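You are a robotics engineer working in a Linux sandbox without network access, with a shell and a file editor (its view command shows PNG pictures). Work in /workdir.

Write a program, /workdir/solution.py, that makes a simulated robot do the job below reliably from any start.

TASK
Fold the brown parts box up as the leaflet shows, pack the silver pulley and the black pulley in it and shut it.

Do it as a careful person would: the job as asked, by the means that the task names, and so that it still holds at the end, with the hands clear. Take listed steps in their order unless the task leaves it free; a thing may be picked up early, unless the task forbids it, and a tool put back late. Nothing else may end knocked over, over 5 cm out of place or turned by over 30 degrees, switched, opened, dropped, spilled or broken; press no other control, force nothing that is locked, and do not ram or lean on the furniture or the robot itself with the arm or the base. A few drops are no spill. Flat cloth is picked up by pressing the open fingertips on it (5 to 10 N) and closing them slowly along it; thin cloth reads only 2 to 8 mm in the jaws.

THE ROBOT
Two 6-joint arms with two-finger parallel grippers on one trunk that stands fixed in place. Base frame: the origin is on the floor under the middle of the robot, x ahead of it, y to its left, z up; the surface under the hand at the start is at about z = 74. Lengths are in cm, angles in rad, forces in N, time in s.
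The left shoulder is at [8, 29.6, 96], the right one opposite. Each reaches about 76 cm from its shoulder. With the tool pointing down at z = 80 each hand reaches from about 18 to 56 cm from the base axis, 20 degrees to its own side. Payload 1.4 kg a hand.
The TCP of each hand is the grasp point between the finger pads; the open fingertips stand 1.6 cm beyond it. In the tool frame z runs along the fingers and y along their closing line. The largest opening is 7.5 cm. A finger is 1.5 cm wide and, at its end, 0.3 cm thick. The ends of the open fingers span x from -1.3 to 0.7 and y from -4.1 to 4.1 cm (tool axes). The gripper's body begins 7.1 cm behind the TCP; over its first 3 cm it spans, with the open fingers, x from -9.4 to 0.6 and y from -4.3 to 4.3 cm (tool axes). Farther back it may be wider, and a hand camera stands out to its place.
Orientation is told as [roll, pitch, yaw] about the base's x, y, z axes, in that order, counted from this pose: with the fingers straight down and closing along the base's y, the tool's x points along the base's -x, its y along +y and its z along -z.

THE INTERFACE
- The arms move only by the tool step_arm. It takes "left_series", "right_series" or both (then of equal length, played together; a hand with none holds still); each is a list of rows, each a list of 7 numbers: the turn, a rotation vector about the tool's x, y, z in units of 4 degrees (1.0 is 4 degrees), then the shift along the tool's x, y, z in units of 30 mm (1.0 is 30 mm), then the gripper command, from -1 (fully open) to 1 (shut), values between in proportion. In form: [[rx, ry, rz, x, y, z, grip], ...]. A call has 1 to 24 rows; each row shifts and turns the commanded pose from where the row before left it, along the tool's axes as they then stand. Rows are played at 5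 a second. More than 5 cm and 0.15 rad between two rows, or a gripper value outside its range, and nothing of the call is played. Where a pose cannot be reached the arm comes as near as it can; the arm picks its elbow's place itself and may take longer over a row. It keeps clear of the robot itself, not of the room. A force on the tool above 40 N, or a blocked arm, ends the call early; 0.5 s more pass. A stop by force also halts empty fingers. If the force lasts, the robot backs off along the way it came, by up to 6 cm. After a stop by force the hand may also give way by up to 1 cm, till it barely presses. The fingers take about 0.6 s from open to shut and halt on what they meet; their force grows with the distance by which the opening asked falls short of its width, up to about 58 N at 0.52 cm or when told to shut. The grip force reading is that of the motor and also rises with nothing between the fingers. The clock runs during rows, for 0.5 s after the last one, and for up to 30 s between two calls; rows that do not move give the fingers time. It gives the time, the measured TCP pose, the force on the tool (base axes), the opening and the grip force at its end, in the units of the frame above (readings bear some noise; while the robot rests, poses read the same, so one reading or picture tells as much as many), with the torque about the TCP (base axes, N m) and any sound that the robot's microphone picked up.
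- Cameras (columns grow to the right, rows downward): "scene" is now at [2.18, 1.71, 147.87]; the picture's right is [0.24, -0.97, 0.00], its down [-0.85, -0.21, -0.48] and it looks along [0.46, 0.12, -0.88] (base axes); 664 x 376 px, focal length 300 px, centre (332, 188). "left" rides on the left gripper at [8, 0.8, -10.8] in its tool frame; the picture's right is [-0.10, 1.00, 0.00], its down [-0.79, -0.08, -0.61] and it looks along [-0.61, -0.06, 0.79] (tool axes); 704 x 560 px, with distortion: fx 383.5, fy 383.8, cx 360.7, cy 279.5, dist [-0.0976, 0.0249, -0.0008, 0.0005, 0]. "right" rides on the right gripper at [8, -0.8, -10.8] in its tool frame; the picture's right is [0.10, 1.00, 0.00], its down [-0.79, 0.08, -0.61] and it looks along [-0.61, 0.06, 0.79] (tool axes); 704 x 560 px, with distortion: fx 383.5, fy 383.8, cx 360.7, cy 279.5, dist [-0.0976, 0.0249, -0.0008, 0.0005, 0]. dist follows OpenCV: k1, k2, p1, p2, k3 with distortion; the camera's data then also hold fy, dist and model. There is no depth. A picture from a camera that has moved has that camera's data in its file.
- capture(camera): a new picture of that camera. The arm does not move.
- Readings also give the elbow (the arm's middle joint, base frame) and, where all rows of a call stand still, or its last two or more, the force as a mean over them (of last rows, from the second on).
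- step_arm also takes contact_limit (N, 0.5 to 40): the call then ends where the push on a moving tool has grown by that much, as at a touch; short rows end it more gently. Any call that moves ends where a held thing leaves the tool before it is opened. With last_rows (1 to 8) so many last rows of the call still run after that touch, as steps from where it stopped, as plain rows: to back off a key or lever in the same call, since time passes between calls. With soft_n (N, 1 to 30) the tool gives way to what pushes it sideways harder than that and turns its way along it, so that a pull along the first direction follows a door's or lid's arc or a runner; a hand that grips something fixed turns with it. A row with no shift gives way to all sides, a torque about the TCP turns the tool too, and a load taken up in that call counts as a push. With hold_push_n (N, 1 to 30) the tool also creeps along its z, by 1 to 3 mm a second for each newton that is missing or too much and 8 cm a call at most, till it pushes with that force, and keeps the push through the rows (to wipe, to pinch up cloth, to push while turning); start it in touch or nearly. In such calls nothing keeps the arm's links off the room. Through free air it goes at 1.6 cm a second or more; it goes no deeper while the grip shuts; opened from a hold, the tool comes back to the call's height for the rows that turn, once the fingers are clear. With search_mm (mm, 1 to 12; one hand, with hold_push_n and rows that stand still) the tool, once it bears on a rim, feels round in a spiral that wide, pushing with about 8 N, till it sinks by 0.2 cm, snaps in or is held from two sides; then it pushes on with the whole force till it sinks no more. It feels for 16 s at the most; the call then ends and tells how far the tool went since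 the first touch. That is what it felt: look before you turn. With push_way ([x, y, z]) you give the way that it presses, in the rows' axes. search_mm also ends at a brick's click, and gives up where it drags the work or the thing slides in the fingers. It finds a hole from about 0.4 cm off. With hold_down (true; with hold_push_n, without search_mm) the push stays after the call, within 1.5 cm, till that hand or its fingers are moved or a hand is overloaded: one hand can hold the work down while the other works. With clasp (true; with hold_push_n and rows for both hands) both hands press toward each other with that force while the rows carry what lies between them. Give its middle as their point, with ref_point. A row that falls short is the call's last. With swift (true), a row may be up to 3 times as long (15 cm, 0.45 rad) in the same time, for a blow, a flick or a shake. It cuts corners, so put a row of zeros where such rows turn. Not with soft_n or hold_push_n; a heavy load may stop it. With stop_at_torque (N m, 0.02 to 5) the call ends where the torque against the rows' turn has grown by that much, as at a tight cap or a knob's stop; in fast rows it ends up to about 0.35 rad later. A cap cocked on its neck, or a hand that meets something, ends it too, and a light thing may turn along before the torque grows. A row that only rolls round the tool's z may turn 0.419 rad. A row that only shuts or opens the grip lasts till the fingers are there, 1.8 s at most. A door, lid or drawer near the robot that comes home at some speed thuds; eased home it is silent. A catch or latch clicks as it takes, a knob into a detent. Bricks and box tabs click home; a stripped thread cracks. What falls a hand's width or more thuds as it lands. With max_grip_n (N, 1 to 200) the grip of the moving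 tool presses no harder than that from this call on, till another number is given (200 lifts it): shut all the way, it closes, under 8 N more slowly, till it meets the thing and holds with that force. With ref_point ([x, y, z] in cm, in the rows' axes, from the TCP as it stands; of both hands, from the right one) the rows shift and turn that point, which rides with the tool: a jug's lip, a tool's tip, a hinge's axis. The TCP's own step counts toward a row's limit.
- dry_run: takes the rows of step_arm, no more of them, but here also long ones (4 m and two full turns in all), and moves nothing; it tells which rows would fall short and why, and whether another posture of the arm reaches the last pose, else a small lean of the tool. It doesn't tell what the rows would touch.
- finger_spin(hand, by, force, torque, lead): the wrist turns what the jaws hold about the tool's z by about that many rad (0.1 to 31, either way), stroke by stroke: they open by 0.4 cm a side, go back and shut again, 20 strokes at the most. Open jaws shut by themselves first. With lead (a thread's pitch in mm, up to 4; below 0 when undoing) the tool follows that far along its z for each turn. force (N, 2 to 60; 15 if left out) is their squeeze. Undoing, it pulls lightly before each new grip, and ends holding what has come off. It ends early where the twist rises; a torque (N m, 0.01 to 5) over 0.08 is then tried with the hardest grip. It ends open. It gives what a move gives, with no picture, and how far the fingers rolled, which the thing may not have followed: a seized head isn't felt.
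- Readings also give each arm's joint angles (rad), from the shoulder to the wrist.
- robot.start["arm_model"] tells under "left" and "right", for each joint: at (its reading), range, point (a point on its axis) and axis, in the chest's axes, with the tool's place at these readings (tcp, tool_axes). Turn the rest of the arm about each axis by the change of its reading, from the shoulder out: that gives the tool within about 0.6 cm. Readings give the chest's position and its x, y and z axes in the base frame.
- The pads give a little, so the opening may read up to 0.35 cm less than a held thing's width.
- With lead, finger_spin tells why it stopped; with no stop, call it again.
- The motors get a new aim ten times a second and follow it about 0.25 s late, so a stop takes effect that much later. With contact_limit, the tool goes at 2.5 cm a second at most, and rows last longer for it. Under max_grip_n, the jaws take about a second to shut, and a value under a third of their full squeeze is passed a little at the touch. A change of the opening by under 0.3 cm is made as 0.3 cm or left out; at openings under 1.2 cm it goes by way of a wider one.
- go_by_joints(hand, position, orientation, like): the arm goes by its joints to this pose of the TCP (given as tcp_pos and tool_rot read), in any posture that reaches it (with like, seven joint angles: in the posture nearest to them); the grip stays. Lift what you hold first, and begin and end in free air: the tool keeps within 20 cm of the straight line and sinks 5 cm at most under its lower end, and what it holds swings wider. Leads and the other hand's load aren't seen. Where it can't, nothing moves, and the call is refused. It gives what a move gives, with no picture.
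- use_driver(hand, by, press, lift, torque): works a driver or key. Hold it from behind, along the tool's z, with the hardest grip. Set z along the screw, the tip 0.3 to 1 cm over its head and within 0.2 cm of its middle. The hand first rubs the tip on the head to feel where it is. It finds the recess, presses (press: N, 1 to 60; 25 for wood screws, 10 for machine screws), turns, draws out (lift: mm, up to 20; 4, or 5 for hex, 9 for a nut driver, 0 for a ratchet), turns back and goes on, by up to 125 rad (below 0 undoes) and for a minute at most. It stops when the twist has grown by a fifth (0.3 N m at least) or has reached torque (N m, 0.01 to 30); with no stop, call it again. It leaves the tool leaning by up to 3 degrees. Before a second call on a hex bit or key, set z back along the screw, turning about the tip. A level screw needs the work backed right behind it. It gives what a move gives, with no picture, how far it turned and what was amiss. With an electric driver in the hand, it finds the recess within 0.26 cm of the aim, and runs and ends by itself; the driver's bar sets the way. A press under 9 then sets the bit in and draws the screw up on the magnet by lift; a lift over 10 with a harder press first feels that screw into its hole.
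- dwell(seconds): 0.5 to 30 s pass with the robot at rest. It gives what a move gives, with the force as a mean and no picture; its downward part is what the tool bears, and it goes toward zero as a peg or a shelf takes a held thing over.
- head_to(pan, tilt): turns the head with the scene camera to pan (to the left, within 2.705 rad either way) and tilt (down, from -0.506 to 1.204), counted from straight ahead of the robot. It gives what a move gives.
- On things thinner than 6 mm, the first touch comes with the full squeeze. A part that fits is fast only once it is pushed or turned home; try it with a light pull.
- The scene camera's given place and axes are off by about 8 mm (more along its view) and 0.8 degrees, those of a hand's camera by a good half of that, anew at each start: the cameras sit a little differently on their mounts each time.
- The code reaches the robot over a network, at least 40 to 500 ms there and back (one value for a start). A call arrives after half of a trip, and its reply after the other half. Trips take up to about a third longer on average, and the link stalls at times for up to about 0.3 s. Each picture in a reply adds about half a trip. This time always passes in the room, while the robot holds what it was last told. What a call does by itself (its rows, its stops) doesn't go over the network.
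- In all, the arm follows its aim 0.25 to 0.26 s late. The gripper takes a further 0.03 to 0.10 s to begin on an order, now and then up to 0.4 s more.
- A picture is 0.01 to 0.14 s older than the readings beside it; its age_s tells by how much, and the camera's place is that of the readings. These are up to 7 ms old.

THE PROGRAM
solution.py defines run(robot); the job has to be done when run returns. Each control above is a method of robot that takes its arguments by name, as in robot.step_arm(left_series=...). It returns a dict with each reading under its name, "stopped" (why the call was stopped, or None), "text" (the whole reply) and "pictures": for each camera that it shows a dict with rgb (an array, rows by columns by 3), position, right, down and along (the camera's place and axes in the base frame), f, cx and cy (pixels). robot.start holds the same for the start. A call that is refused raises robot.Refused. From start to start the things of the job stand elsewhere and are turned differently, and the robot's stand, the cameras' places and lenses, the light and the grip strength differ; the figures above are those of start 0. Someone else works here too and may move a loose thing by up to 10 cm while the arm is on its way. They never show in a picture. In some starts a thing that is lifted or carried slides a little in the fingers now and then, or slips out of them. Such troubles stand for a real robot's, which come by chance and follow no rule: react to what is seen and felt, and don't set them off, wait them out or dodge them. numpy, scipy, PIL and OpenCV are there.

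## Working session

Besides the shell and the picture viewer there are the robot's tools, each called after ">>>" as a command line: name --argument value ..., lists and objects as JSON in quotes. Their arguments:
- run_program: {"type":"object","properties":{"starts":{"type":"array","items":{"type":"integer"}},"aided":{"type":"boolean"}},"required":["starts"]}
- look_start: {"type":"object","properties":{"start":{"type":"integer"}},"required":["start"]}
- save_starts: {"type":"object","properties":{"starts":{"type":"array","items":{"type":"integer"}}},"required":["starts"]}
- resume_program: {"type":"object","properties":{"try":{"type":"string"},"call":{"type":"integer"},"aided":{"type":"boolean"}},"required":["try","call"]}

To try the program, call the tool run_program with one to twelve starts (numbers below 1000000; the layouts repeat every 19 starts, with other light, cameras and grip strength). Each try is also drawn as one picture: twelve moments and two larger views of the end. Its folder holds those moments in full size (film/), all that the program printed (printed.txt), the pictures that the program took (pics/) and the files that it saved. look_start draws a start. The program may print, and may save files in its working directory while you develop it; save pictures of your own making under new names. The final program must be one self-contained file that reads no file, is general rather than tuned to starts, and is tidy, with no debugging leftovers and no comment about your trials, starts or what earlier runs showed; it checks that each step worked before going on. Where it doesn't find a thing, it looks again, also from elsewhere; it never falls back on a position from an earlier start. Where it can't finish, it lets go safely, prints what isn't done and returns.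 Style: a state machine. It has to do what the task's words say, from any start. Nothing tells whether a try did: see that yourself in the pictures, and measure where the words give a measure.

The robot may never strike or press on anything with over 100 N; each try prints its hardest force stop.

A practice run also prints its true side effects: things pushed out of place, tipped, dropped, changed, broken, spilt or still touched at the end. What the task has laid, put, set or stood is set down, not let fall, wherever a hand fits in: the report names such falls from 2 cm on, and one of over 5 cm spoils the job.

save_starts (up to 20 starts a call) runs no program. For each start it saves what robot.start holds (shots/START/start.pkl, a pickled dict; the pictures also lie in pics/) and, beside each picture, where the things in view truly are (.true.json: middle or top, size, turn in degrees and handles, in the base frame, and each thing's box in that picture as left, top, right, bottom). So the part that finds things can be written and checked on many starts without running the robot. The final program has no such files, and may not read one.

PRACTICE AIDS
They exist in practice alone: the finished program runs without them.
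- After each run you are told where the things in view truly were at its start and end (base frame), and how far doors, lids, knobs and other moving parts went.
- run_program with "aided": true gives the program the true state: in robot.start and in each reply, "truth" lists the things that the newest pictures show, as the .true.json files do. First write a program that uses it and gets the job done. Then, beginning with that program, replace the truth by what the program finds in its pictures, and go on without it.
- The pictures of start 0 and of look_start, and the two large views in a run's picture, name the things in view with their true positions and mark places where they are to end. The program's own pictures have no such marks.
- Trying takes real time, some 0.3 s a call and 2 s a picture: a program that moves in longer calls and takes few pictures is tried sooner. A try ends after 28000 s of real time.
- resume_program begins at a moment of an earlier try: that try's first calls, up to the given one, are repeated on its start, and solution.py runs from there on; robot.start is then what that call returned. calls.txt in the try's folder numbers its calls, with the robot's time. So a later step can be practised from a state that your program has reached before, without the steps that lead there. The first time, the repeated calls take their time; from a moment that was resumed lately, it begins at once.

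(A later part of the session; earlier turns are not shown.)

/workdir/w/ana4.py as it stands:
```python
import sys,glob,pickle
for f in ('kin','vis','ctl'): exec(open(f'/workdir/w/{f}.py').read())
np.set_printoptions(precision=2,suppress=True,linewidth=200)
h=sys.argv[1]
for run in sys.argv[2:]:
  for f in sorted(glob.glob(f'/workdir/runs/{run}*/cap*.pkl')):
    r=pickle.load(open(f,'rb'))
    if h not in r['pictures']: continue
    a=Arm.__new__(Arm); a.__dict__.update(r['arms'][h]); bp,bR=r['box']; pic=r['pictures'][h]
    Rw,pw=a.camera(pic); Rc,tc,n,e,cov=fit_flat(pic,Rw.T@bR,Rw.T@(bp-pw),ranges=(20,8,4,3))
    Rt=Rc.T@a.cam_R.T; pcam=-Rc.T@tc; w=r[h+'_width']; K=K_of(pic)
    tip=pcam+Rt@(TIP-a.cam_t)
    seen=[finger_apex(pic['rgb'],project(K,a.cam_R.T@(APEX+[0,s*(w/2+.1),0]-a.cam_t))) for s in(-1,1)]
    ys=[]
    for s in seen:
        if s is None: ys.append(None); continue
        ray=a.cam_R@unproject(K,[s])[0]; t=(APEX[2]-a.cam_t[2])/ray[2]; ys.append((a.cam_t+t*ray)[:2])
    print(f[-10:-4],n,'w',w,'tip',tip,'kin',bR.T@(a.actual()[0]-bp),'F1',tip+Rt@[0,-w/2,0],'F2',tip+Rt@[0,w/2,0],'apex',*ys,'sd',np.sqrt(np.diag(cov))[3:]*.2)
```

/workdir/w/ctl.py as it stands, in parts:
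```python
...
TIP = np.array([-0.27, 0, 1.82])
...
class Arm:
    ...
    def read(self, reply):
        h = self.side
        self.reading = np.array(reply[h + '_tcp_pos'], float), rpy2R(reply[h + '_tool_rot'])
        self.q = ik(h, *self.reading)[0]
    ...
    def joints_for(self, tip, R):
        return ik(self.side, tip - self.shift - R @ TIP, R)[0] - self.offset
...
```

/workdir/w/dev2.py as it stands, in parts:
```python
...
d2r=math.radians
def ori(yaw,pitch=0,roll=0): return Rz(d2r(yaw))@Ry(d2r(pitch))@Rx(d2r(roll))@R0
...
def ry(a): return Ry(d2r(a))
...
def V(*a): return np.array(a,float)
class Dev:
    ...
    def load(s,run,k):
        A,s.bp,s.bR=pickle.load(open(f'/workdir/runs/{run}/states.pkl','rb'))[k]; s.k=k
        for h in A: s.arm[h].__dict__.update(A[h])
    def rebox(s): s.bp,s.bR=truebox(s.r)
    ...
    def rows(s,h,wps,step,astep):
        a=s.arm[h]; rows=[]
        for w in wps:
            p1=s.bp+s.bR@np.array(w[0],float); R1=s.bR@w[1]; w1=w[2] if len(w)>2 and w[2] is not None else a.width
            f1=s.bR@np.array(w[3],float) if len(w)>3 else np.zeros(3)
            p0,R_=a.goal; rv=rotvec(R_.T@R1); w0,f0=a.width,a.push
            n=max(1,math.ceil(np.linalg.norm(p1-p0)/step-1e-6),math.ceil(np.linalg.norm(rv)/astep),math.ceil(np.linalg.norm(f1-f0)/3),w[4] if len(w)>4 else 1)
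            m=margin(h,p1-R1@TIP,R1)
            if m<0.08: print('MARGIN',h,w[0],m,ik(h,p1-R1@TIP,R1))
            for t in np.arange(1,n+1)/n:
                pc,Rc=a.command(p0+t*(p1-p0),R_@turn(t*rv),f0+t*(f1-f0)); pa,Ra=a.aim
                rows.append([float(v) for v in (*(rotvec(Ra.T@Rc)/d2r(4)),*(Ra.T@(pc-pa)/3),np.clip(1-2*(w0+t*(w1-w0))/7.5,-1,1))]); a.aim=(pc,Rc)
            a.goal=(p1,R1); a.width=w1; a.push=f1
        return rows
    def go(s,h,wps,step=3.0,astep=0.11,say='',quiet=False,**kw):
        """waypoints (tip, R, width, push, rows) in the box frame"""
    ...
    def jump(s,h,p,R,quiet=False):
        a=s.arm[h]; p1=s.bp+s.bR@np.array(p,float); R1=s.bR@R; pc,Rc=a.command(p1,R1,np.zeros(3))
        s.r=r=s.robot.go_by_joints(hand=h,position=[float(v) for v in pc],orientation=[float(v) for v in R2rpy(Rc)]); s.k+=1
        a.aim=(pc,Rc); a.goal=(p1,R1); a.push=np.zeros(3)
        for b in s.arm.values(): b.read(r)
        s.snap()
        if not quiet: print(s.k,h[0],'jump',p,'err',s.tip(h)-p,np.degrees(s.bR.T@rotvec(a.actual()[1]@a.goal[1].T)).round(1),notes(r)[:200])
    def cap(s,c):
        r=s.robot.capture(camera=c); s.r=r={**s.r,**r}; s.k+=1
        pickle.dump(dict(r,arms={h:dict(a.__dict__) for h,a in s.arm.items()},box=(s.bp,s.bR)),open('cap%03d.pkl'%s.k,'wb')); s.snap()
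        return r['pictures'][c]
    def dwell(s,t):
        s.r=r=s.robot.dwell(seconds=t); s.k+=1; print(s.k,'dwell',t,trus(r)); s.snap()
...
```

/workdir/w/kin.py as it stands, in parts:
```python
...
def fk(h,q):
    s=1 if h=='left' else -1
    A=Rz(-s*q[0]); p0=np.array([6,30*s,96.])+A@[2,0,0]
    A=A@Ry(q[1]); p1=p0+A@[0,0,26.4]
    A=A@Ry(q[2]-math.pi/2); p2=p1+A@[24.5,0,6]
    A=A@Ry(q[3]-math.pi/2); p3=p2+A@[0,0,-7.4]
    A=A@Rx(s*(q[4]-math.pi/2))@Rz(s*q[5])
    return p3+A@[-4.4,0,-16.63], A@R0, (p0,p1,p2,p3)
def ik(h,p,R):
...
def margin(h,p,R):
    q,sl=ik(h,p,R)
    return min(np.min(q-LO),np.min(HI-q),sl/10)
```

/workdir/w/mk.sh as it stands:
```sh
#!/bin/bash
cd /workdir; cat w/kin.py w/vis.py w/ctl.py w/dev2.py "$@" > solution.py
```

>>> resume_program --try "011_start6" --call 27 --aided true

```text
start 6: the program ran to its end; ended at 63 s after 19 calls; force stops 0; side effects: pk box is still touched; picture: runs/017_start6/film.png
truly, at the start (base frame, cm): brown parts box middle [34.8, 3.3, 74.1], turned -19.0 degrees; silver pulley middle [51.8, -10.0, 75.3], turned 134.0 degrees; brown parts box inside top [34.9, 3.5, 74.3], turned -19.0 degrees; black pulley middle [29.3, -18.9, 75.3], turned 109.0 degrees; brown parts box left back ear middle [27.6, 16.4, 74.1], turned to 0.0 degrees (shut 90.0, open 0.0); brown parts box back wall middle [38.1, 12.9, 74.1], turned to -0.0 degrees (shut 90.0, open 0.0); brown parts box left side middle [24.3, 6.9, 74.1], turned to 0.0 degrees (shut 90.0, open 0.0); brown parts box left lid wing middle [31.7, 25.5, 74.1], turned to 0.0 degrees (shut 90.0, open 0.0); brown parts box lid middle [41.2, 22.0, 74.1], turned to 0.0 degrees (shut 90.0, open 0.0); brown parts box inner wall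 middle [30.1, -10.5, 74.1], turned to 0.0 degrees (shut 90.0, open 0.0); brown parts box right back ear middle [48.6, 9.3, 74.1], turned to 0.0 degrees (shut 90.0, open 0.0); brown parts box left front ear middle [21.0, -2.8, 74.1], turned to 0.0 degrees (shut 90.0, open 0.0); brown parts box wall top middle [30.8, -8.4, 74.1], turned to 0.0 degrees (shut 90.0, open 0.0); brown parts box front wall middle [31.6, -6.3, 74.1], turned to -0.0 degrees (shut 90.0, open 0.0); brown parts box right side middle [45.3, -0.3, 74.1], turned to 0.0 degrees (shut 90.0, open 0.0); brown parts box right lid wing middle [50.9, 19.0, 74.1], turned to 0.0 degrees (shut 90.0, open 0.0)
truly, at the end (base frame, cm): brown parts box middle [34.8, 3.3, 74.1], turned -19.0 degrees; silver pulley middle [51.8, -10.0, 75.3], turned 134.0 degrees; brown parts box inside top [34.9, 3.5, 74.3], turned -19.0 degrees; black pulley middle [29.3, -18.9, 75.3], turned 109.0 degrees; brown parts box right side middle [45.3, -0.3, 74.1], turned to -0.0 degrees (shut 90.0, open 0.0); brown parts box left side middle [24.3, 6.9, 74.1], turned to 0.0 degrees (shut 90.0, open 0.0); brown parts box right front ear middle [42.0, -10.0, 74.2], turned to 0.0 degrees (shut 90.0, open 0.0); brown parts box back wall middle [38.1, 12.9, 74.1], turned to 0.0 degrees (shut 90.0, open 0.0); brown parts box front wall middle [31.5, -6.3, 74.2], turned to 0.0 degrees (shut 90.0, open 0.0); brown parts box left back ear middle [27.6, 16.4, 74.1], turned to 0.0 degrees (shut 90.0, open 0.0); brown parts box left front ear middle [21.0, -2.8, 74.2], turned to 0.0 degrees (shut 90.0, open 0.0); brown parts box wall top middle [30.8, -8.4, 74.2], turned to -0.0 degrees (shut 90.0, open 0.0); brown parts box right back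 ear middle [48.6, 9.2, 74.2], turned to 0.0 degrees (shut 90.0, open 0.0); brown parts box inner wall middle [30.1, -10.6, 74.2], turned to -0.0 degrees (shut 90.0, open 0.0); brown parts box lid middle [41.2, 22.0, 74.2], turned to -0.0 degrees (shut 90.0, open 0.0); brown parts box left lid wing middle [31.7, 25.5, 74.1], turned to 0.0 degrees (shut 90.0, open 0.0)
truly, parts that move: brown parts box left back ear turns from 90 (shut) to 0 (open) degrees: 0 at the start, 0 to 0 on the way, 0 at the end; brown parts box back wall turns from 90 (shut) to 0 (open) degrees: -0 at the start, -0 to -0 on the way, 0 at the end; brown parts box left side turns from 90 (shut) to 0 (open) degrees: 0 at the start, 0 to 0 on the way, 0 at the end; brown parts box left lid wing turns from 90 (shut) to 0 (open) degrees: 0 at the start, 0 to 0 on the way, 0 at the end; brown parts box lid turns from 90 (shut) to 0 (open) degrees: 0 at the start, 0 to 0 on the way, -0 at the end; brown parts box inner wall turns from 90 (shut) to 0 (open) degrees: 0 at the start, 0 to 0 on the way, -0 at the end; brown parts box right back ear turns from 90 (shut) to 0 (open) degrees: 0 at the start, 0 to 0 on the way, 0 at the end; brown parts box left front ear turns from 90 (shut) to 0 (open) degrees: 0 at the start, 0 to 0 on the way, 0 at the end
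N right [12.53 -2.    1.46] -0.1677034738050665 (array([ 0.59,  1.48,  0.24,  1.55,  1.4 , -0.66]), -1.677034738050665)
MARGIN right [12.53 -2.    0.36] -0.15883065631830107 (array([ 0.59,  1.5 ,  0.24,  1.53,  1.4 , -0.66]), -1.5883065631830107)
31 r  to [12.53 -2.    0.36] err [1.07 1.7  0.62] [ 5.2 -3.7 -0.1] F [-2.5 -3.7 -0.7] w2.5 g0.2  B(34.8,3.3,74.1,-19.0,0)
MARGIN right [11.83 -2.    0.36] -0.11544952536677115 (array([ 0.6 ,  1.5 ,  0.24,  1.53,  1.4 , -0.65]), -1.1544952536677116)
MARGIN right [11.83 -2.    0.36] -0.11544952536677115 (array([ 0.6 ,  1.5 ,  0.24,  1.53,  1.4 , -0.65]), -1.1544952536677116)
33 r  to [11.83 -2.    0.36] err [0.48 0.97 0.03] [ 3.  -1.7 -0.4] F [-4.  -3.5  1.3] w2.5 g0.0  B(34.8,3.3,74.1,-19.0,0)
MARGIN right [11.83 -2.    0.36] -0.11544952536677115 (array([ 0.6 ,  1.5 ,  0.24,  1.53,  1.4 , -0.65]), -1.1544952536677116)
35 l  to [-4.   0.   0.3] err [0.05 0.17 0.27] [ 0.4 -0.1  0. ] F [  4.   -0.9 -21.1] w7.5 g0.1  B(34.8,3.3,74.1,-19.0,0)
35 r  to [11.83 -2.    0.36] err [0.24 1.63 0.27] [ 4.2 -1.4 -0.2] F [-8.2 -4.1  0.5] w2.5 g0.5  B(34.8,3.3,74.1,-19.0,0)
MARGIN right [11.79 -2.    1.04] -0.11828673402173777 (array([ 0.6 ,  1.49,  0.24,  1.54,  1.4 , -0.65]), -1.1828673402173777)
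37 r  to [11.79 -2.    1.04] err [-0.49  1.   -0.56] [ 3.  -0.1 -0.3] F [-8.3 -4.9  4.6] w2.6 g3.3 RS=6 B(34.8,3.3,74.1,-19.0,0)
MARGIN right [11.61 -2.    1.7 ] -0.11338986371663609 (array([ 0.6 ,  1.47,  0.24,  1.55,  1.4 , -0.65]), -1.1338986371663609)
39 r  to [11.61 -2.    1.7 ] err [-0.03  1.35 -0.75] [ 3.8 -0.7  0. ] F [-8.8 -5.2  3.7] w2.6 g3.4 RS=7 B(34.8,3.3,74.1,-19.0,0)
MARGIN right [11.14 -2.    2.61] -0.09418220849211564 (array([ 0.61,  1.46,  0.24,  1.57,  1.4 , -0.64]), -0.9418220849211565)
41 r  to [11.14 -2.    2.61] err [-2.22  2.3  -1.6 ] [4.2 3.1 0.6] F [-4.5 -6.8  4.7] w2.5 g0.0  B(34.8,3.3,74.1,-19.0,0)
MARGIN right [10.45 -2.    3.36] -0.061824162357630996 (array([ 0.62,  1.44,  0.24,  1.58,  1.4 , -0.63]), -0.61824162357631)
43 r  to [10.45 -2.    3.36] err [-2.25  1.66 -2.16] [2.5 4.1 0. ] F [-2.2 -3.6  2.7] w2.5 g0.0  B(34.8,3.3,74.1,-19.0,0)
MARGIN right [ 8.08 -2.    3.06] 0.07997513704515313 (array([ 0.66,  1.27,  0.59,  1.39,  1.4 , -0.59]), 0.7997513704515313)
45 l  to [-4.   0.   0.3] err [-0.17  0.12  0.18] [ 0.4  0.3 -0.2] F [  1.1  -0.7 -21. ] w7.5 g0.0  B(34.8,3.3,74.1,-19.0,0)
45 r  to [ 8.08 -2.    3.06] err [-1.32 -0.39 -0.04] [-1.   2.9 -0.3] F [-0.   0.1  0.1] w2.5 g0.0  B(34.8,3.3,74.1,-19.0,0)
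```

```bash
cd /workdir; python3 w/ana4.py right 017 | cut -c1-110
```

```text
cap032 112 w 2.5 tip [12.56 -1.88  0.32] kin [13.59 -0.3   0.98] F1 [13.79 -1.87  0.13] F2 [11.32 -1.9   0.52]
cap034 110 w 2.5 tip [12.08 -2.1   0.38] kin [12.3  -1.03  0.39] F1 [13.32 -2.1   0.17] F2 [10.85 -2.1   0.6 ]
cap036 104 w 2.52 tip [11.83 -1.71  0.34] kin [12.07 -0.37  0.63] F1 [13.07 -1.7   0.11] F2 [10.59 -1.71  0.56
cap038 102 w 2.56 tip [11.79 -1.35  0.39] kin [11.3  -1.    0.48] F1 [13.04 -1.34  0.15] F2 [10.53 -1.36  0.64
cap040 99 w 2.56 tip [11.79 -1.33  0.41] kin [11.58 -0.65  0.95] F1 [13.04 -1.31  0.15] F2 [10.53 -1.34  0.66]
cap042 108 w 2.5 tip [ 8.75 -0.38  0.98] kin [8.91 0.3  1.01] F1 [ 9.96 -0.35  0.67] F2 [ 7.54 -0.42  1.29] ap
cap044 117 w 2.5 tip [ 8.19 -0.97  1.14] kin [ 8.19 -0.34  1.2 ] F1 [ 9.39 -0.96  0.81] F2 [ 6.98 -0.99  1.48]
cap046 111 w 2.5 tip [ 6.78 -2.77  2.84] kin [ 6.75 -2.39  3.02] F1 [ 7.99 -2.78  2.52] F2 [ 5.57 -2.75  3.16]
```

```bash
cd /workdir; python3 - <<'E'
s=open('w/dev2.py').read()
s=s.replace("m=margin(h,p1-R1@TIP,R1)","m=margin(h,*fk(h,a.joints_for(p1,R1))[:2])")
s=s.replace("print('MARGIN',h,w[0],m,ik(h,p1-R1@TIP,R1))","print('MARGIN',h,w[0],round(m,2))")
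s+='''def low(R,w):
    return min((R@V(x,y,0))[2] for x in(-.71,.7) for y in(-w/2-.15,w/2+.15))
'''
open('w/dev2.py','w').write(s)
E
cat > w/e.py <<'E'
def run(robot):
    d=Dev(robot); d.load('011_start6',27); h='right'
    W=2.5; R=ry(12)@ori(90,-15); Y=-4
    def B(x,z): return V(9.15+x-(R@V(0,-W/2,0))[0],Y,z-low(R,W))
    d.jump(h,B(4.6,6),R)
    H=ori(-25,-25); hp=V(-4,-1,.3-low(H,7.5))
    d.jump('left',hp+V(0,0,7),H)
    d.go('left',[(hp+V(0,0,1.5),H,7.5),(hp,H,7.5,V(0,0,0),4),(hp,H,7.5,V(0,0,-18))])
    d.go(h,[(B(4.6,1.2),R,W),(B(4.6,.05),R,W,V(0,0,0),5)],max_grip_n=200); d.cap(h)
    d.go(h,[(B(3.9,.05),R,W,V(0,0,0),3),(B(3.9,.05),R,W,V(-2,0,0),3)]); d.cap(h)
    d.go(('left',h),[[(hp,H,7.5,V(3,0,-18),4)],[(B(3.9,.05),R,W,V(-7,0,0),4)]]); d.cap(h)
    for th in (10,20,35,50):
        c,s=math.cos(d2r(th)),math.sin(d2r(th))
        d.go(h,[(B(3.92*c,.05+3.92*s),R,W,V(-7*c-2*s,0,-7*s+2*c),4)]); d.cap(h)
    d.go(('left',h),[[(hp,H,7.5,V(0,0,-18),6)],[(B(.15,2.8),R,W,V(-2,0,0),6)]]); d.cap(h)
E
w/mk.sh w/e.py
```

```text
(no output)
```

>>> resume_program --try "011_start6" --call 27 --aided true

```text
start 6: the program ran to its end; ended at 62 s after 19 calls; force stops 0; side effects: pk box is still touched; picture: runs/018_start6/film.png
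truly, at the start (base frame, cm): brown parts box middle [34.8, 3.3, 74.1], turned -19.0 degrees; silver pulley middle [51.8, -10.0, 75.3], turned 134.0 degrees; brown parts box inside top [34.9, 3.5, 74.3], turned -19.0 degrees; black pulley middle [29.3, -18.9, 75.3], turned 109.0 degrees; brown parts box left back ear middle [27.6, 16.4, 74.1], turned to 0.0 degrees (shut 90.0, open 0.0); brown parts box back wall middle [38.1, 12.9, 74.1], turned to -0.0 degrees (shut 90.0, open 0.0); brown parts box left side middle [24.3, 6.9, 74.1], turned to 0.0 degrees (shut 90.0, open 0.0); brown parts box left lid wing middle [31.7, 25.5, 74.1], turned to 0.0 degrees (shut 90.0, open 0.0); brown parts box lid middle [41.2, 22.0, 74.1], turned to 0.0 degrees (shut 90.0, open 0.0); brown parts box inner wall middle [30.1, -10.5, 74.1], turned to 0.0 degrees (shut 90.0, open 0.0); brown parts box right back ear middle [48.6, 9.3, 74.1], turned to 0.0 degrees (shut 90.0, open 0.0); brown parts box left front ear middle [21.0, -2.8, 74.1], turned to 0.0 degrees (shut 90.0, open 0.0); brown parts box wall top middle [30.8, -8.4, 74.1], turned to 0.0 degrees (shut 90.0, open 0.0); brown parts box front wall middle [31.6, -6.3, 74.1], turned to -0.0 degrees (shut 90.0, open 0.0); brown parts box right side middle [45.3, -0.3, 74.1], turned to 0.0 degrees (shut 90.0, open 0.0); brown parts box right lid wing middle [50.9, 19.0, 74.1], turned to 0.0 degrees (shut 90.0, open 0.0)
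truly, at the end (base frame, cm): brown parts box middle [34.8, 3.3, 74.1], turned -19.0 degrees; silver pulley middle [51.8, -10.0, 75.3], turned 134.0 degrees; brown parts box inside top [34.9, 3.5, 74.3], turned -19.0 degrees; black pulley middle [29.3, -18.9, 75.3], turned 109.0 degrees; brown parts box left side middle [24.3, 6.9, 74.1], turned to 0.0 degrees (shut 90.0, open 0.0); brown parts box right side middle [45.3, -0.3, 74.2], turned to 0.5 degrees (shut 90.0, open 0.0); brown parts box right front ear middle [42.0, -10.0, 74.2], turned to 0.0 degrees (shut 90.0, open 0.0); brown parts box front wall middle [31.5, -6.3, 74.1], turned to 0.0 degrees (shut 90.0, open 0.0); brown parts box wall top middle [30.8, -8.4, 74.2], turned to -0.0 degrees (shut 90.0, open 0.0); brown parts box left front ear middle [21.0, -2.8, 74.2], turned to 0.0 degrees (shut 90.0, open 0.0); brown parts box back wall middle [38.1, 12.9, 74.1], turned to 0.0 degrees (shut 90.0, open 0.0); brown parts box left back ear middle [27.6, 16.4, 74.1], turned to 0.0 degrees (shut 90.0, open 0.0); brown parts box inner wall middle [30.1, -10.5, 74.2], turned to -0.0 degrees (shut 90.0, open 0.0); brown parts box right back ear middle [48.6, 9.2, 74.2], turned to 0.0 degrees (shut 90.0, open 0.0); brown parts box lid middle [41.2, 22.0, 74.1], turned to -0.0 degrees (shut 90.0, open 0.0); brown parts box left lid wing middle [31.7, 25.5, 74.1], turned to 0.0 degrees (shut 90.0, open 0.0)
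truly, parts that move: brown parts box left back ear turns from 90 (shut) to 0 (open) degrees: 0 at the start, 0 to 0 on the way, 0 at the end; brown parts box back wall turns from 90 (shut) to 0 (open) degrees: -0 at the start, -0 to -0 on the way, 0 at the end; brown parts box left side turns from 90 (shut) to 0 (open) degrees: 0 at the start, 0 to 0 on the way, 0 at the end; brown parts box left lid wing turns from 90 (shut) to 0 (open) degrees: 0 at the start, 0 to 0 on the way, 0 at the end; brown parts box lid turns from 90 (shut) to 0 (open) degrees: 0 at the start, 0 to 0 on the way, -0 at the end; brown parts box inner wall turns from 90 (shut) to 0 (open) degrees: 0 at the start, 0 to 0 on the way, -0 at the end; brown parts box right back ear turns from 90 (shut) to 0 (open) degrees: 0 at the start, 0 to 0 on the way, 0 at the end; brown parts box left front ear turns from 90 (shut) to 0 (open) degrees: 0 at the start, 0 to 0 on the way, 0 at the end
28 r jump [12.53 -4.    6.47] err [0.01 0.29 0.2 ] [ 0.6 -0.3 -0.2] 
29 l jump [-4.  -1.   7.6] err [ 0.08  0.   -0.12] [-0.2  0.2  0.1] 
30 l  to [-4.  -1.   0.6] err [-0.31  0.15 -0.08] [ 0.7  0.7 -0.3] F [  0.5  -0.3 -18.8] w7.5 g0.0  B(34.8,3.3,74.1,-19.0,0)
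31 r  to [12.53 -4.    0.52] err [0.08 0.22 0.43] [ 0.4 -0.2 -0.1] F [ 0.   0.1 -1.2] w2.5 g0.1  B(34.8,3.3,74.1,-19.0,0)
33 r  to [11.83 -4.    0.52] err [-0.37 -0.06  0.06] [0.1 0.7 0.1] F [-1.6 -0.1 -0.3] w2.5 g0.3  B(34.8,3.3,74.1,-19.0,0)
35 l  to [-4.  -1.   0.6] err [-0.01  0.21 -0.01] [0.5 0.2 0. ] F [  3.2  -0.4 -18.6] w7.5 g0.1  B(34.8,3.3,74.1,-19.0,0)
35 r  to [11.83 -4.    0.52] err [-0.69 -0.08  0.07] [-0.3  1.4  0.3] F [-6.1  0.1 -0.4] w2.5 g2.6  B(34.8,3.3,74.1,-19.0,0)
37 r  to [11.79 -4.    1.2 ] err [-0.67 -0.08 -0.4 ] [-0.2  1.3  0.3] F [-6.4 -0.5  2. ] w2.6 g3.8 RS=3 B(34.8,3.3,74.1,-19.0,0)
39 r  to [11.61 -4.    1.86] err [-0.52 -0.07 -0.89] [-0.   1.2  0.5] F [-6.6 -0.9  2.2] w2.6 g3.3 RS=5 B(34.8,3.3,74.1,-19.0,0)
41 r  to [11.14 -4.    2.77] err [-4.76 -1.47 -1.06] [-4.8  9.2  0.9] F [-0.3  0.2  1.3] w2.5 g0.1  B(34.8,3.3,74.1,-19.0,0)
43 r  to [10.45 -4.    3.52] err [-4.63 -1.86 -1.4 ] [-5.2  9.4  0.3] F [0.  0.1 0.2] w2.5 g0.1  B(34.8,3.3,74.1,-19.0,0)
45 l  to [-4.  -1.   0.6] err [-0.32  0.1  -0.06] [ 0.5  0.4 -0.3] F [  0.3  -0.1 -18.6] w7.5 g0.0  B(34.8,3.3,74.1,-19.0,0)
45 r  to [ 8.08 -4.    3.27] err [-1.46 -0.43 -0.22] [-1.   3.2  0.3] F [0.  0.1 0.1] w2.5 g0.0  B(34.8,3.3,74.1,-19.0,0)
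```

```bash
cd /workdir; python3 w/ana4.py right 018 | cut -c1-110
```

```text
cap032 153 w 2.5 tip [12.86 -3.95  1.01] kin [12.61 -3.78  0.95] F1 [14.08 -3.96  0.75] F2 [11.64 -3.95  1.26]
cap034 133 w 2.52 tip [11.87 -4.3   0.55] kin [11.46 -4.06  0.58] F1 [13.1  -4.3   0.27] F2 [10.64 -4.29  0.82
cap036 138 w 2.54 tip [11.82 -4.3   0.58] kin [11.14 -4.08  0.58] F1 [13.06 -4.3   0.3 ] F2 [10.58 -4.3   0.86
cap038 116 w 2.56 tip [11.87 -4.35  0.84] kin [11.12 -4.08  0.8 ] F1 [13.12 -4.35  0.56] F2 [10.62 -4.35  1.12
cap040 115 w 2.56 tip [11.88 -4.36  0.96] kin [11.09 -4.07  0.97] F1 [13.13 -4.36  0.68] F2 [10.63 -4.37  1.23
cap042 129 w 2.5 tip [ 6.63 -5.49  1.7 ] kin [ 6.38 -5.47  1.7 ] F1 [ 7.8  -5.5   1.25] F2 [ 5.47 -5.48  2.15]
cap044 138 w 2.5 tip [ 6.23 -5.95  2.08] kin [ 5.81 -5.86  2.12] F1 [ 7.39 -5.98  1.63] F2 [ 5.06 -5.92  2.53]
cap046 123 w 2.5 tip [ 6.96 -4.61  3.01] kin [ 6.62 -4.43  3.04] F1 [ 8.16 -4.62  2.68] F2 [ 5.75 -4.61  3.34]
```

```bash
cd /workdir; cat > w/e.py <<'E'
def run(robot):
    d=Dev(robot); d.load('014_start6',31); h='right'
    F=V(0,0,-24)
    def pose(th):
        A=V(7.55,-4,.2); B=V(9.15+3.92*math.cos(d2r(th)),-4,3.92*math.sin(d2r(th))); e=B-A
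        return (A+B)/2, ry(-math.degrees(math.atan2(e[2],e[0])))@ori(90)
    d.go(h,[(*pose(0),6.3,F*.3,3)],quiet=True)
    d.go(h,[(*pose(0),5.7,F*.3,3),(*pose(0),5.7,F,3)])
    d.go(h,[(*pose(0),0,F,1),(*pose(0),0,F,4)],max_grip_n=14); d.cap(h)
    for th in (5,10,15,20,30,40,50):
        d.go(h,[(*pose(th),0,F,3)])
    d.cap(h)
    p,R=pose(50); d.go(h,[(p,R,7,F*.2,3),(p+V(0,0,6),R,7)]); d.cap(h); d.dwell(3)
E
w/mk.sh w/e.py
```

```text
(no output)
```

>>> resume_program --try "014_start6" --call 31 --aided true

```text
start 6: the program ran to its end; ended at 74 s after 15 calls; force stops 0; side effects: none; picture: runs/019_start6/film.png
truly, at the start (base frame, cm): brown parts box middle [34.8, 3.3, 74.1], turned -19.0 degrees; silver pulley middle [51.8, -10.0, 75.3], turned 134.0 degrees; brown parts box inside top [34.9, 3.5, 74.3], turned -19.0 degrees; black pulley middle [29.3, -18.9, 75.3], turned 109.0 degrees; brown parts box left back ear middle [27.6, 16.4, 74.1], turned to 0.0 degrees (shut 90.0, open 0.0); brown parts box back wall middle [38.1, 12.9, 74.1], turned to -0.0 degrees (shut 90.0, open 0.0); brown parts box left side middle [24.3, 6.9, 74.1], turned to 0.0 degrees (shut 90.0, open 0.0); brown parts box left lid wing middle [31.7, 25.5, 74.1], turned to 0.0 degrees (shut 90.0, open 0.0); brown parts box lid middle [41.2, 22.0, 74.1], turned to 0.0 degrees (shut 90.0, open 0.0); brown parts box inner wall middle [30.1, -10.5, 74.1], turned to 0.0 degrees (shut 90.0, open 0.0); brown parts box right back ear middle [48.6, 9.3, 74.1], turned to 0.0 degrees (shut 90.0, open 0.0); brown parts box left front ear middle [21.0, -2.8, 74.1], turned to 0.0 degrees (shut 90.0, open 0.0); brown parts box wall top middle [30.8,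 -8.4, 74.1], turned to 0.0 degrees (shut 90.0, open 0.0); brown parts box front wall middle [31.6, -6.3, 74.1], turned to -0.0 degrees (shut 90.0, open 0.0); brown parts box right side middle [45.3, -0.3, 74.1], turned to 0.0 degrees (shut 90.0, open 0.0); brown parts box right lid wing middle [50.9, 19.0, 74.1], turned to 0.0 degrees (shut 90.0, open 0.0)
truly, at the end (base frame, cm): brown parts box middle [34.7, 3.4, 74.2], turned -19.0 degrees; silver pulley middle [51.8, -10.0, 75.3], turned 134.0 degrees; brown parts box inside top [34.8, 3.5, 74.3], turned -19.0 degrees; black pulley middle [29.3, -18.9, 75.3], turned 109.0 degrees; brown parts box right side middle [45.2, -0.3, 74.6], turned to 12.7 degrees (shut 90.0, open 0.0); brown parts box right front ear middle [41.8, -9.9, 74.6], turned to 0.0 degrees (shut 90.0, open 0.0); brown parts box front wall middle [31.4, -6.2, 74.2], turned to 0.2 degrees (shut 90.0, open 0.0); brown parts box wall top middle [30.7, -8.4, 74.2], turned to -0.0 degrees (shut 90.0, open 0.0); brown parts box inner wall middle [29.9, -10.5, 74.2], turned to 0.0 degrees (shut 90.0, open 0.0); brown parts box right back ear middle [48.5, 9.2, 74.6], turned to 0.0 degrees (shut 90.0, open 0.0); brown parts box back wall middle [38.1, 12.9, 74.2], turned to -0.0 degrees (shut 90.0, open 0.0); brown parts box lid flap middle [44.2, 30.6, 74.1], turned to 0.0 degrees (shut 90.0, open 0.0); brown parts box left side middle [24.2, 7.0, 74.2], turned to 0.0 degrees (shut 90.0, open 0.0); brown parts box left front ear middle [20.9, -2.7, 74.2], turned to 0.0 degrees (shut 90.0, open 0.0); brown parts box left lid wing middle [31.7, 25.6, 74.1], turned to 0.0 degrees (shut 90.0, open 0.0); brown parts box lid middle [41.2, 22.0, 74.1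], turned to 0.0 degrees (shut 90.0, open 0.0)
truly, parts that move: brown parts box left back ear turns from 90 (shut) to 0 (open) degrees: 0 at the start, 0 to 0.1 on the way, 0.1 at the end; brown parts box back wall turns from 90 (shut) to 0 (open) degrees: -0 at the start, -0 to -0 on the way, -0 at the end; brown parts box left side turns from 90 (shut) to 0 (open) degrees: 0 at the start, 0 to 0 on the way, 0 at the end; brown parts box left lid wing turns from 90 (shut) to 0 (open) degrees: 0 at the start, 0 to 0 on the way, 0 at the end; brown parts box lid turns from 90 (shut) to 0 (open) degrees: 0 at the start, 0 to 0 on the way, 0 at the end; brown parts box inner wall turns from 90 (shut) to 0 (open) degrees: 0 at the start, 0 to 0 on the way, 0 at the end; brown parts box right back ear turns from 90 (shut) to 0 (open) degrees: 0 at the start, 0 to 0 on the way, 0 at the end; brown parts box left front ear turns from 90 (shut) to 0 (open) degrees: 0 at the start, 0 to 0 on the way, 0 at the end
33 r  to [10.31 -4.    0.1 ] err [-0.26 -0.17 -0.49] [-0.1  1.  -0. ] F [ -0.   -0.2 -22.4] w5.7 g0.1  B(34.9,3.3,74.1,-19.0,0)
34 r  to [10.31 -4.    0.1 ] err [-0.22 -0.19 -0.48] [-0.1  1.  -0. ] F [ -0.1  -0.1 -22.4] w5.5 g8.5  B(34.9,3.3,74.1,-19.0,0)
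36 r  to [10.3  -4.    0.27] err [-0.39 -0.2  -0.56] [0.5 2.3 0.1] F [  0.   -0.2 -22. ] w5.5 g16.6 RS=3 B(34.9,3.3,74.1,-19.0,0)
37 r  to [10.28 -4.    0.44] err [-0.49 -0.3  -0.61] [0.3 3.  0.1] F [  0.   -0.1 -21.7] w5.5 g14.7 RS=8 B(34.9,3.3,74.1,-19.0,0)
38 r  to [10.24 -4.    0.61] err [-0.45 -0.24 -0.56] [0.3 3.  0.2] F [  0.    0.  -21.7] w5.5 g13.7 RS=13 B(34.9,3.3,74.1,-19.0,0)
39 r  to [10.19 -4.    0.77] err [-0.52 -0.34 -0.64] [0.2 3.4 0.1] F [ -0.1   0.1 -21.1] w5.4 g11.2 RS=17 B(34.9,3.3,74.1,-19.0,0)
40 r  to [10.05 -4.    1.08] err [-0.49 -0.4  -0.63] [-0.   3.2  0.1] F [ -0.4   0.1 -20.8] w5.2 g10.4 RS=28 B(34.9,3.3,74.1,-19.0,0)
41 r  to [ 9.85 -4.    1.36] err [-0.9  -0.41 -0.96] [-0.1  3.6  0.1] F [ -0.2  -0.3 -20.7] w3.4 g0.0 RS=13 B(34.8,3.4,74.1,-19.0,0)
42 r  to [ 9.61 -4.    1.6 ] err [-1.55 -0.41 -1.5 ] [-0.7  4.4  0.1] F [  1.2  -0.4 -21.6] w1.1 g0.0 RS=13 B(34.9,3.3,74.1,-19.0,0)
44 r  to [ 9.61 -4.    7.6 ] err [ 0.39 -0.28 -0.15] [-0.8 -0.8 -0.1] F [-1.2  0.3  0.4] w7.0 g0.1 RS=13 B(34.7,3.4,74.2,-19.0,0)
46 dwell 3 RS=13 B(34.7,3.4,74.2,-19.0,0)
```

```bash
cd /workdir; cat > w/e.py <<'E'
def run(robot):
    d=Dev(robot); d.load('019_start6',46); h='right'; d.rebox()
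    W=2.5; R=ry(12)@ori(90,-15); Y=-4
    def B(x,z): return V(9.15+x-(R@V(0,-W/2,0))[0],Y,z-low(R,W))
    d.go(h,[(B(4.8,6),R,7.5)],max_grip_n=200,quiet=True)
    H=ori(-25,-25); hp=V(-4,-1,.3-low(H,7.5))
    d.jump('left',hp+V(0,0,7),H)
    d.go('left',[(hp+V(0,0,1.5),H,7.5),(hp,H,7.5,V(0,0,0),4),(hp,H,7.5,V(0,0,-18))])
    W=5
    d.go(h,[(B(4.8,6),R,W),(B(4.8,1.2),R,W),(B(4.8,.05),R,W,V(0,0,0),5)])
    d.go(('left',h),[[(hp,H,7.5,V(3,0,-18),4)],[(B(3.8,.05),R,W,V(0,0,0),3),(B(3.8,.05),R,W,V(-7,0,0),4)]]); d.cap(h)
    for th in (25,40,55):
        c,s=math.cos(d2r(th)),math.sin(d2r(th))
        d.go(h,[(B(3.92*c-.2,3.92*s-.8),R,W,V(-6*c-3*s,0,-6*s+3*c),4)])
    d.go(('left',h),[[(hp,H,7.5,V(0,0,-18),6)],[(B(.15,2.4),R,W,V(-3,0,0),6)]]); d.cap(h)
    for th in (100,115):
        c,s=math.cos(d2r(th)),math.sin(d2r(th))
        d.go(h,[(B(2.6*c+.15*s,2.6*s-.15*c),R,W,V(-3*s,0,3*c),4)])
        d.go(h,[(B(2.6,2.6),R,W,V(0,0,0),4)])
    d.dwell(10)
E
w/mk.sh w/e.py
```

```text
(no output)
```

>>> resume_program --try "019_start6" --call 46 --aided true

```text
start 6: the program ran to its end; ended at 109 s after 16 calls; force stops 0; side effects: pk box is still touched; picture: runs/020_start6/film.png
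truly, at the start (base frame, cm): brown parts box middle [34.8, 3.3, 74.1], turned -19.0 degrees; silver pulley middle [51.8, -10.0, 75.3], turned 134.0 degrees; brown parts box inside top [34.9, 3.5, 74.3], turned -19.0 degrees; black pulley middle [29.3, -18.9, 75.3], turned 109.0 degrees; brown parts box left back ear middle [27.6, 16.4, 74.1], turned to 0.0 degrees (shut 90.0, open 0.0); brown parts box back wall middle [38.1, 12.9, 74.1], turned to -0.0 degrees (shut 90.0, open 0.0); brown parts box left side middle [24.3, 6.9, 74.1], turned to 0.0 degrees (shut 90.0, open 0.0); brown parts box left lid wing middle [31.7, 25.5, 74.1], turned to 0.0 degrees (shut 90.0, open 0.0); brown parts box lid middle [41.2, 22.0, 74.1], turned to 0.0 degrees (shut 90.0, open 0.0); brown parts box inner wall middle [30.1, -10.5, 74.1], turned to 0.0 degrees (shut 90.0, open 0.0); brown parts box right back ear middle [48.6, 9.3, 74.1], turned to 0.0 degrees (shut 90.0, open 0.0); brown parts box left front ear middle [21.0, -2.8, 74.1], turned to 0.0 degrees (shut 90.0, open 0.0); brown parts box wall top middle [30.8, -8.4, 74.1], turned to 0.0 degrees (shut 90.0, open 0.0); brown parts box front wall middle [31.6, -6.3, 74.1], turned to -0.0 degrees (shut 90.0, open 0.0); brown parts box right side middle [45.3, -0.3, 74.1], turned to 0.0 degrees (shut 90.0, open 0.0); brown parts box right lid wing middle [50.9, 19.0, 74.1], turned to 0.0 degrees (shut 90.0, open 0.0)
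truly, at the end (base frame, cm): brown parts box middle [34.7, 3.4, 74.1], turned -19.0 degrees; silver pulley middle [51.8, -10.0, 75.3], turned 134.0 degrees; brown parts box inside top [34.8, 3.5, 74.3], turned -19.0 degrees; black pulley middle [29.3, -18.9, 75.3], turned 109.0 degrees; brown parts box right side middle [45.1, -0.2, 74.9], turned to 21.1 degrees (shut 90.0, open 0.0); brown parts box left side middle [24.2, 7.0, 74.2], turned to 0.0 degrees (shut 90.0, open 0.0); brown parts box right front ear middle [41.7, -9.9, 74.8], turned to 0.0 degrees (shut 90.0, open 0.0); brown parts box front wall middle [31.4, -6.2, 74.2], turned to 0.2 degrees (shut 90.0, open 0.0); brown parts box left front ear middle [20.9, -2.7, 74.2], turned to 0.0 degrees (shut 90.0, open 0.0); brown parts box back wall middle [38.0, 12.9, 74.1], turned to 0.0 degrees (shut 90.0, open 0.0); brown parts box left back ear middle [27.5, 16.5, 74.2], turned to 0.1 degrees (shut 90.0, open 0.0); brown parts box wall top middle [30.6, -8.4, 74.2], turned to -0.0 degrees (shut 90.0, open 0.0); brown parts box inner wall middle [29.9, -10.5, 74.2], turned to 0.0 degrees (shut 90.0, open 0.0); brown parts box right back ear middle [48.4, 9.3, 74.8], turned to 0.0 degrees (shut 90.0, open 0.0); brown parts box lid middle [41.2, 22.0, 74.2], turned to -0.0 degrees (shut 90.0, open 0.0); brown parts box left lid wing middle [31.7, 25.6, 74.1], turned to 0.0 degrees (shut 90.0, open 0.0)
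truly, parts that move: brown parts box left back ear turns from 90 (shut) to 0 (open) degrees: 0 at the start, 0 to 0.1 on the way, 0.1 at the end; brown parts box back wall turns from 90 (shut) to 0 (open) degrees: -0 at the start, -0 to -0 on the way, 0 at the end; brown parts box left side turns from 90 (shut) to 0 (open) degrees: 0 at the start, 0 to 0 on the way, 0 at the end; brown parts box left lid wing turns from 90 (shut) to 0 (open) degrees: 0 at the start, 0 to 0 on the way, 0 at the end; brown parts box lid turns from 90 (shut) to 0 (open) degrees: 0 at the start, 0 to 0 on the way, -0 at the end; brown parts box inner wall turns from 90 (shut) to 0 (open) degrees: 0 at the start, 0 to 0 on the way, 0 at the end; brown parts box right back ear turns from 90 (shut) to 0 (open) degrees: 0 at the start, 0 to 0 on the way, 0 at the end; brown parts box left front ear turns from 90 (shut) to 0 (open) degrees: 0 at the start, 0 to 0 on the way, 0 at the end
48 l jump [-4.  -1.   7.6] err [ 0.09  0.01 -0.13] [-0.1  0.4  0. ] 
49 l  to [-4.  -1.   0.6] err [-0.36  0.23 -0.11] [ 0.5  0.8 -0.2] F [  0.4  -0.3 -18.8] w7.5 g0.0 RS=13 B(34.7,3.4,74.1,-19.0,0)
50 r  to [11.5  -4.    0.78] err [ 0.25 -0.    0.39] [ 0.1 -0.4 -0.1] F [-0.3  0.5 -1.4] w5.0 g0.1 RS=13 B(34.7,3.4,74.1,-19.0,0)
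51 l  to [-4.  -1.   0.6] err [-0.09  0.19  0.01] [ 0.4  0.1 -0.1] F [  3.3  -0.3 -18.8] w7.5 g0.1 RS=13 B(34.7,3.4,74.1,-19.0,0)
51 r  to [10.5  -4.    0.78] err [-0.8  -0.16  0.1 ] [-0.3  1.7 -0.1] F [-6.   0.1 -0.7] w5.0 g2.5 RS=13 B(34.7,3.4,74.1,-19.0,0)
53 r  to [10.06 -4.    1.58] err [-0.47 -0.16 -0.26] [-0.4  1.9 -0.2] F [-5.8  0.3 -0.1] w5.0 g2.9 RS=20 B(34.7,3.4,74.1,-19.0,0)
54 r  to [ 9.51 -4.    2.45] err [-0.15 -0.21 -0.79] [-0.2  0.4  0.1] F [-6.5 -0.7  1.1] w5.0 g3.3 RS=26 B(34.7,3.4,74.1,-19.0,0)
55 r  to [ 8.75 -4.    3.14] err [ 0.52 -0.2  -1.25] [-0.2 -0.9  0.1] F [-6.8 -1.   1.3] w5.0 g3.4 RS=30 B(34.7,3.4,74.1,-19.0,0)
56 l  to [-4.  -1.   0.6] err [-0.39  0.19 -0.05] [ 0.5  0.5 -0.2] F [  0.5  -0.3 -19.2] w7.5 g0.1 RS=41 B(34.7,3.4,74.1,-19.0,0)
56 r  to [ 6.85 -4.    3.13] err [ 2.07 -0.16 -0.72] [ 0.1 -3.4 -0.6] F [-6.   0.1  2.6] w5.0 g3.3 RS=41 B(34.7,3.4,74.1,-19.0,0)
58 r  to [ 6.4  -4.    3.31] err [ 2.2  -0.17 -0.63] [ 0.2 -3.6 -0.6] F [-6.1  0.3  1.6] w5.0 g2.9 RS=48 B(34.7,3.4,74.1,-19.0,0)
59 r  to [ 9.3  -4.    3.33] err [ 0.32 -0.04 -0.01] [-0.3 -1.7 -0.2] F [-0.9 -0.2  1.1] w5.0 g0.1 RS=21 B(34.7,3.4,74.1,-19.0,0)
60 r  to [ 5.74 -4.    3.15] err [-1.14 -0.76 -0.35] [-1.4  2.8 -0.6] F [-1.4  0.2 -1.1] w5.0 g0.0 RS=21 B(34.7,3.4,74.1,-19.0,0)
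61 r  to [ 9.3  -4.    3.33] err [-0.12  0.22  0.23] [ 0.4  0.1 -0.2] F [ 0.2 -0.3 -0.5] w5.0 g0.1 RS=21 B(34.7,3.4,74.1,-19.0,0)
62 dwell 10 RS=21 B(34.7,3.4,74.1,-19.0,0)
```

```bash
cd /workdir; cat > w/e.py <<'E'
def run(robot):
    d=Dev(robot); d.load('020_start6',58); h='right'
    W=5; R=ry(12)@ori(90,-15); Y=-4
    def B(x,z): return V(9.15+x-(R@V(0,-W/2,0))[0],Y,z-low(R,W))
    H=ori(-25,-25); hp=V(-4,-1,.3-low(H,7.5))
    def at(th,F,n=4):
        c,s=math.cos(d2r(th)),math.sin(d2r(th))
        d.go(h,[(B(2.7*c+.15*s,2.7*s-.15*c),R,W,V(-F*s,0,F*c),n),(B(2.7*c+.15*s,2.7*s-.15*c),R,W,V(-F*s,0,F*c),1)],say=f'{th} {F}')
    def back(x): d.go(h,[(B(x,2.0),R,W,V(0,0,0),5)],say='back')
    d.go('left',[(hp,H,7.5,V(4,0,-22),3)],quiet=True)
    at(90,5); at(90,8); d.dwell(5); d.dwell(20); back(3.5); d.dwell(5)
    at(70,4); at(90,8); at(105,9); at(120,10); d.dwell(5); back(2.5); d.dwell(10)
E
w/mk.sh w/e.py
```

```text
(no output)
```

>>> resume_program --try "020_start6" --call 58 --aided true

```text
start 6: the program ran to its end; ended at 154 s after 14 calls; force stops 0; side effects: pk box is still touched; pk box right side is still touched; picture: runs/021_start6/film.png
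truly, at the start (base frame, cm): brown parts box middle [34.8, 3.3, 74.1], turned -19.0 degrees; silver pulley middle [51.8, -10.0, 75.3], turned 134.0 degrees; brown parts box inside top [34.9, 3.5, 74.3], turned -19.0 degrees; black pulley middle [29.3, -18.9, 75.3], turned 109.0 degrees; brown parts box left back ear middle [27.6, 16.4, 74.1], turned to 0.0 degrees (shut 90.0, open 0.0); brown parts box back wall middle [38.1, 12.9, 74.1], turned to -0.0 degrees (shut 90.0, open 0.0); brown parts box left side middle [24.3, 6.9, 74.1], turned to 0.0 degrees (shut 90.0, open 0.0); brown parts box left lid wing middle [31.7, 25.5, 74.1], turned to 0.0 degrees (shut 90.0, open 0.0); brown parts box lid middle [41.2, 22.0, 74.1], turned to 0.0 degrees (shut 90.0, open 0.0); brown parts box inner wall middle [30.1, -10.5, 74.1], turned to 0.0 degrees (shut 90.0, open 0.0); brown parts box right back ear middle [48.6, 9.3, 74.1], turned to 0.0 degrees (shut 90.0, open 0.0); brown parts box left front ear middle [21.0, -2.8, 74.1], turned to 0.0 degrees (shut 90.0, open 0.0); brown parts box wall top middle [30.8, -8.4, 74.1], turned to 0.0 degrees (shut 90.0, open 0.0); brown parts box front wall middle [31.6, -6.3, 74.1], turned to -0.0 degrees (shut 90.0, open 0.0); brown parts box right side middle [45.3, -0.3, 74.1], turned to 0.0 degrees (shut 90.0, open 0.0); brown parts box right lid wing middle [50.9, 19.0, 74.1], turned to 0.0 degrees (shut 90.0, open 0.0)
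truly, at the end (base frame, cm): brown parts box middle [34.7, 3.4, 74.1], turned -19.0 degrees; silver pulley middle [51.8, -10.0, 75.3], turned 134.0 degrees; brown parts box inside top [34.7, 3.5, 74.3], turned -19.0 degrees; black pulley middle [29.3, -18.9, 75.3], turned 109.0 degrees; brown parts box right side middle [43.6, 0.2, 76.1], turned to 81.1 degrees (shut 90.0, open 0.0); brown parts box right front ear middle [40.2, -9.4, 76.1], turned to 0.0 degrees (shut 90.0, open 0.0); brown parts box left side middle [24.2, 7.0, 74.1], turned to 0.0 degrees (shut 90.0, open 0.0); brown parts box front wall middle [31.3, -6.2, 74.2], turned to 0.2 degrees (shut 90.0, open 0.0); brown parts box wall top middle [30.6, -8.4, 74.2], turned to -0.0 degrees (shut 90.0, open 0.0); brown parts box left front ear middle [20.8, -2.6, 74.2], turned to 0.0 degrees (shut 90.0, open 0.0); brown parts box back wall middle [38.0, 12.9, 74.1], turned to 0.0 degrees (shut 90.0, open 0.0); brown parts box left back ear middle [27.5, 16.5, 74.2], turned to 0.1 degrees (shut 90.0, open 0.0); brown parts box inner wall middle [29.8, -10.5, 74.2], turned to -0.0 degrees (shut 90.0, open 0.0); brown parts box right back ear middle [46.9, 9.7, 76.1], turned to 0.0 degrees (shut 90.0, open 0.0); brown parts box lid middle [41.2, 22.0, 74.2], turned to -0.0 degrees (shut 90.0, open 0.0); brown parts box left lid wing middle [31.7, 25.6, 74.1], turned to 0.0 degrees (shut 90.0, open 0.0)
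truly, parts that move: brown parts box left back ear turns from 90 (shut) to 0 (open) degrees: 0 at the start, 0 to 0.1 on the way, 0.1 at the end; brown parts box back wall turns from 90 (shut) to 0 (open) degrees: -0 at the start, -0 to -0 on the way, 0 at the end; brown parts box left side turns from 90 (shut) to 0 (open) degrees: 0 at the start, 0 to 0 on the way, 0 at the end; brown parts box left lid wing turns from 90 (shut) to 0 (open) degrees: 0 at the start, 0 to 0 on the way, 0 at the end; brown parts box lid turns from 90 (shut) to 0 (open) degrees: 0 at the start, 0 to 0 on the way, -0 at the end; brown parts box inner wall turns from 90 (shut) to 0 (open) degrees: 0 at the start, 0 to 0 on the way, -0 at the end; brown parts box right back ear turns from 90 (shut) to 0 (open) degrees: 0 at the start, 0 to 0 on the way, 0 at the end; brown parts box left front ear turns from 90 (shut) to 0 (open) degrees: 0 at the start, 0 to 0 on the way, 0 at the end
60 r 90 5 to [ 6.85 -4.    3.43] err [ 1.07 -0.16 -0.19] [ 0.1 -1.9 -0.6] F [-6.7  0.2  0.6] w5.0 g2.9 RS=60 B(34.7,3.4,74.1,-19.0,0)
   NOTE right hand out of reach, approached as far as the arm can: row 4 (row 4: the arm would meet the other arm; short by 0.4 cm and 0.017 rad)
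61 r 90 8 to [ 6.85 -4.    3.43] err [-0.5  -0.19  0.16] [0. 0. 0.] F [0. 0. 0.] w5.0 g2.3 RS=85 B(34.7,3.4,74.1,-19.0,0)
62 dwell 5 RS=86 B(34.7,3.4,74.1,-19.0,0)
63 dwell 20 RS=96 B(34.7,3.4,74.1,-19.0,0)
64 r back to [10.2  -4.    2.73] err [-3.34 -0.67 -0.51] [-2.5  5.4  0.6] F [ 4.5 -0.6  2.8] w5.0 g1.4 RS=73 B(34.7,3.4,74.1,-19.0,0)
65 dwell 5 RS=73 B(34.7,3.4,74.1,-19.0,0)
   NOTE right hand out of reach, approached as far as the arm can: row 4 (row 4: the arm would meet the other arm; short by 0.5 cm and 0.017 rad)
66 r 70 4 to [ 7.77 -4.    3.21] err [-1.75 -0.51 -0.8 ] [0. 0. 0.] F [0. 0. 0.] w5.0 g4.3 RS=90 B(34.7,3.4,74.1,-19.0,0)
   NOTE right hand out of reach, approached as far as the arm can: row 1 (row 1: the arm would meet the other arm; short by 1.2 cm and 0.035 rad)
67 r 90 8 to [ 6.85 -4.    3.43] err [-0.83 -0.53 -1.04] [0. 0. 0.] F [0. 0. 0.] w5.0 g4.1 RS=90 B(34.7,3.4,74.1,-19.0,0)
   NOTE right hand out of reach, approached as far as the arm can: row 1 (row 1: the arm would meet the other arm; short by 1.5 cm and 0.035 rad)
68 r 105 9 to [ 6.15 -4.    3.38] err [-0.13 -0.53 -0.98] [0. 0. 0.] F [0. 0. 0.] w5.0 g4.2 RS=90 B(34.7,3.4,74.1,-19.0,0)
   NOTE right hand out of reach, approached as far as the arm can: row 1 (row 1: the arm would meet the other arm; short by 1.7 cm and 0.035 rad)
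69 r 120 10 to [ 5.48 -4.    3.14] err [ 0.54 -0.53 -0.75] [0. 0. 0.] F [0. 0. 0.] w5.0 g4.8 RS=90 B(34.7,3.4,74.1,-19.0,0)
70 dwell 5 RS=90 B(34.7,3.4,74.1,-19.0,0)
71 r back to [ 9.2  -4.    2.73] err [-2.7  -0.59 -0.22] [-2.2  4.4  0.3] F [ 3.7 -0.1  1.5] w5.0 g2.3 RS=82 B(34.7,3.4,74.1,-19.0,0)
72 dwell 10 RS=81 B(34.7,3.4,74.1,-19.0,0)
```

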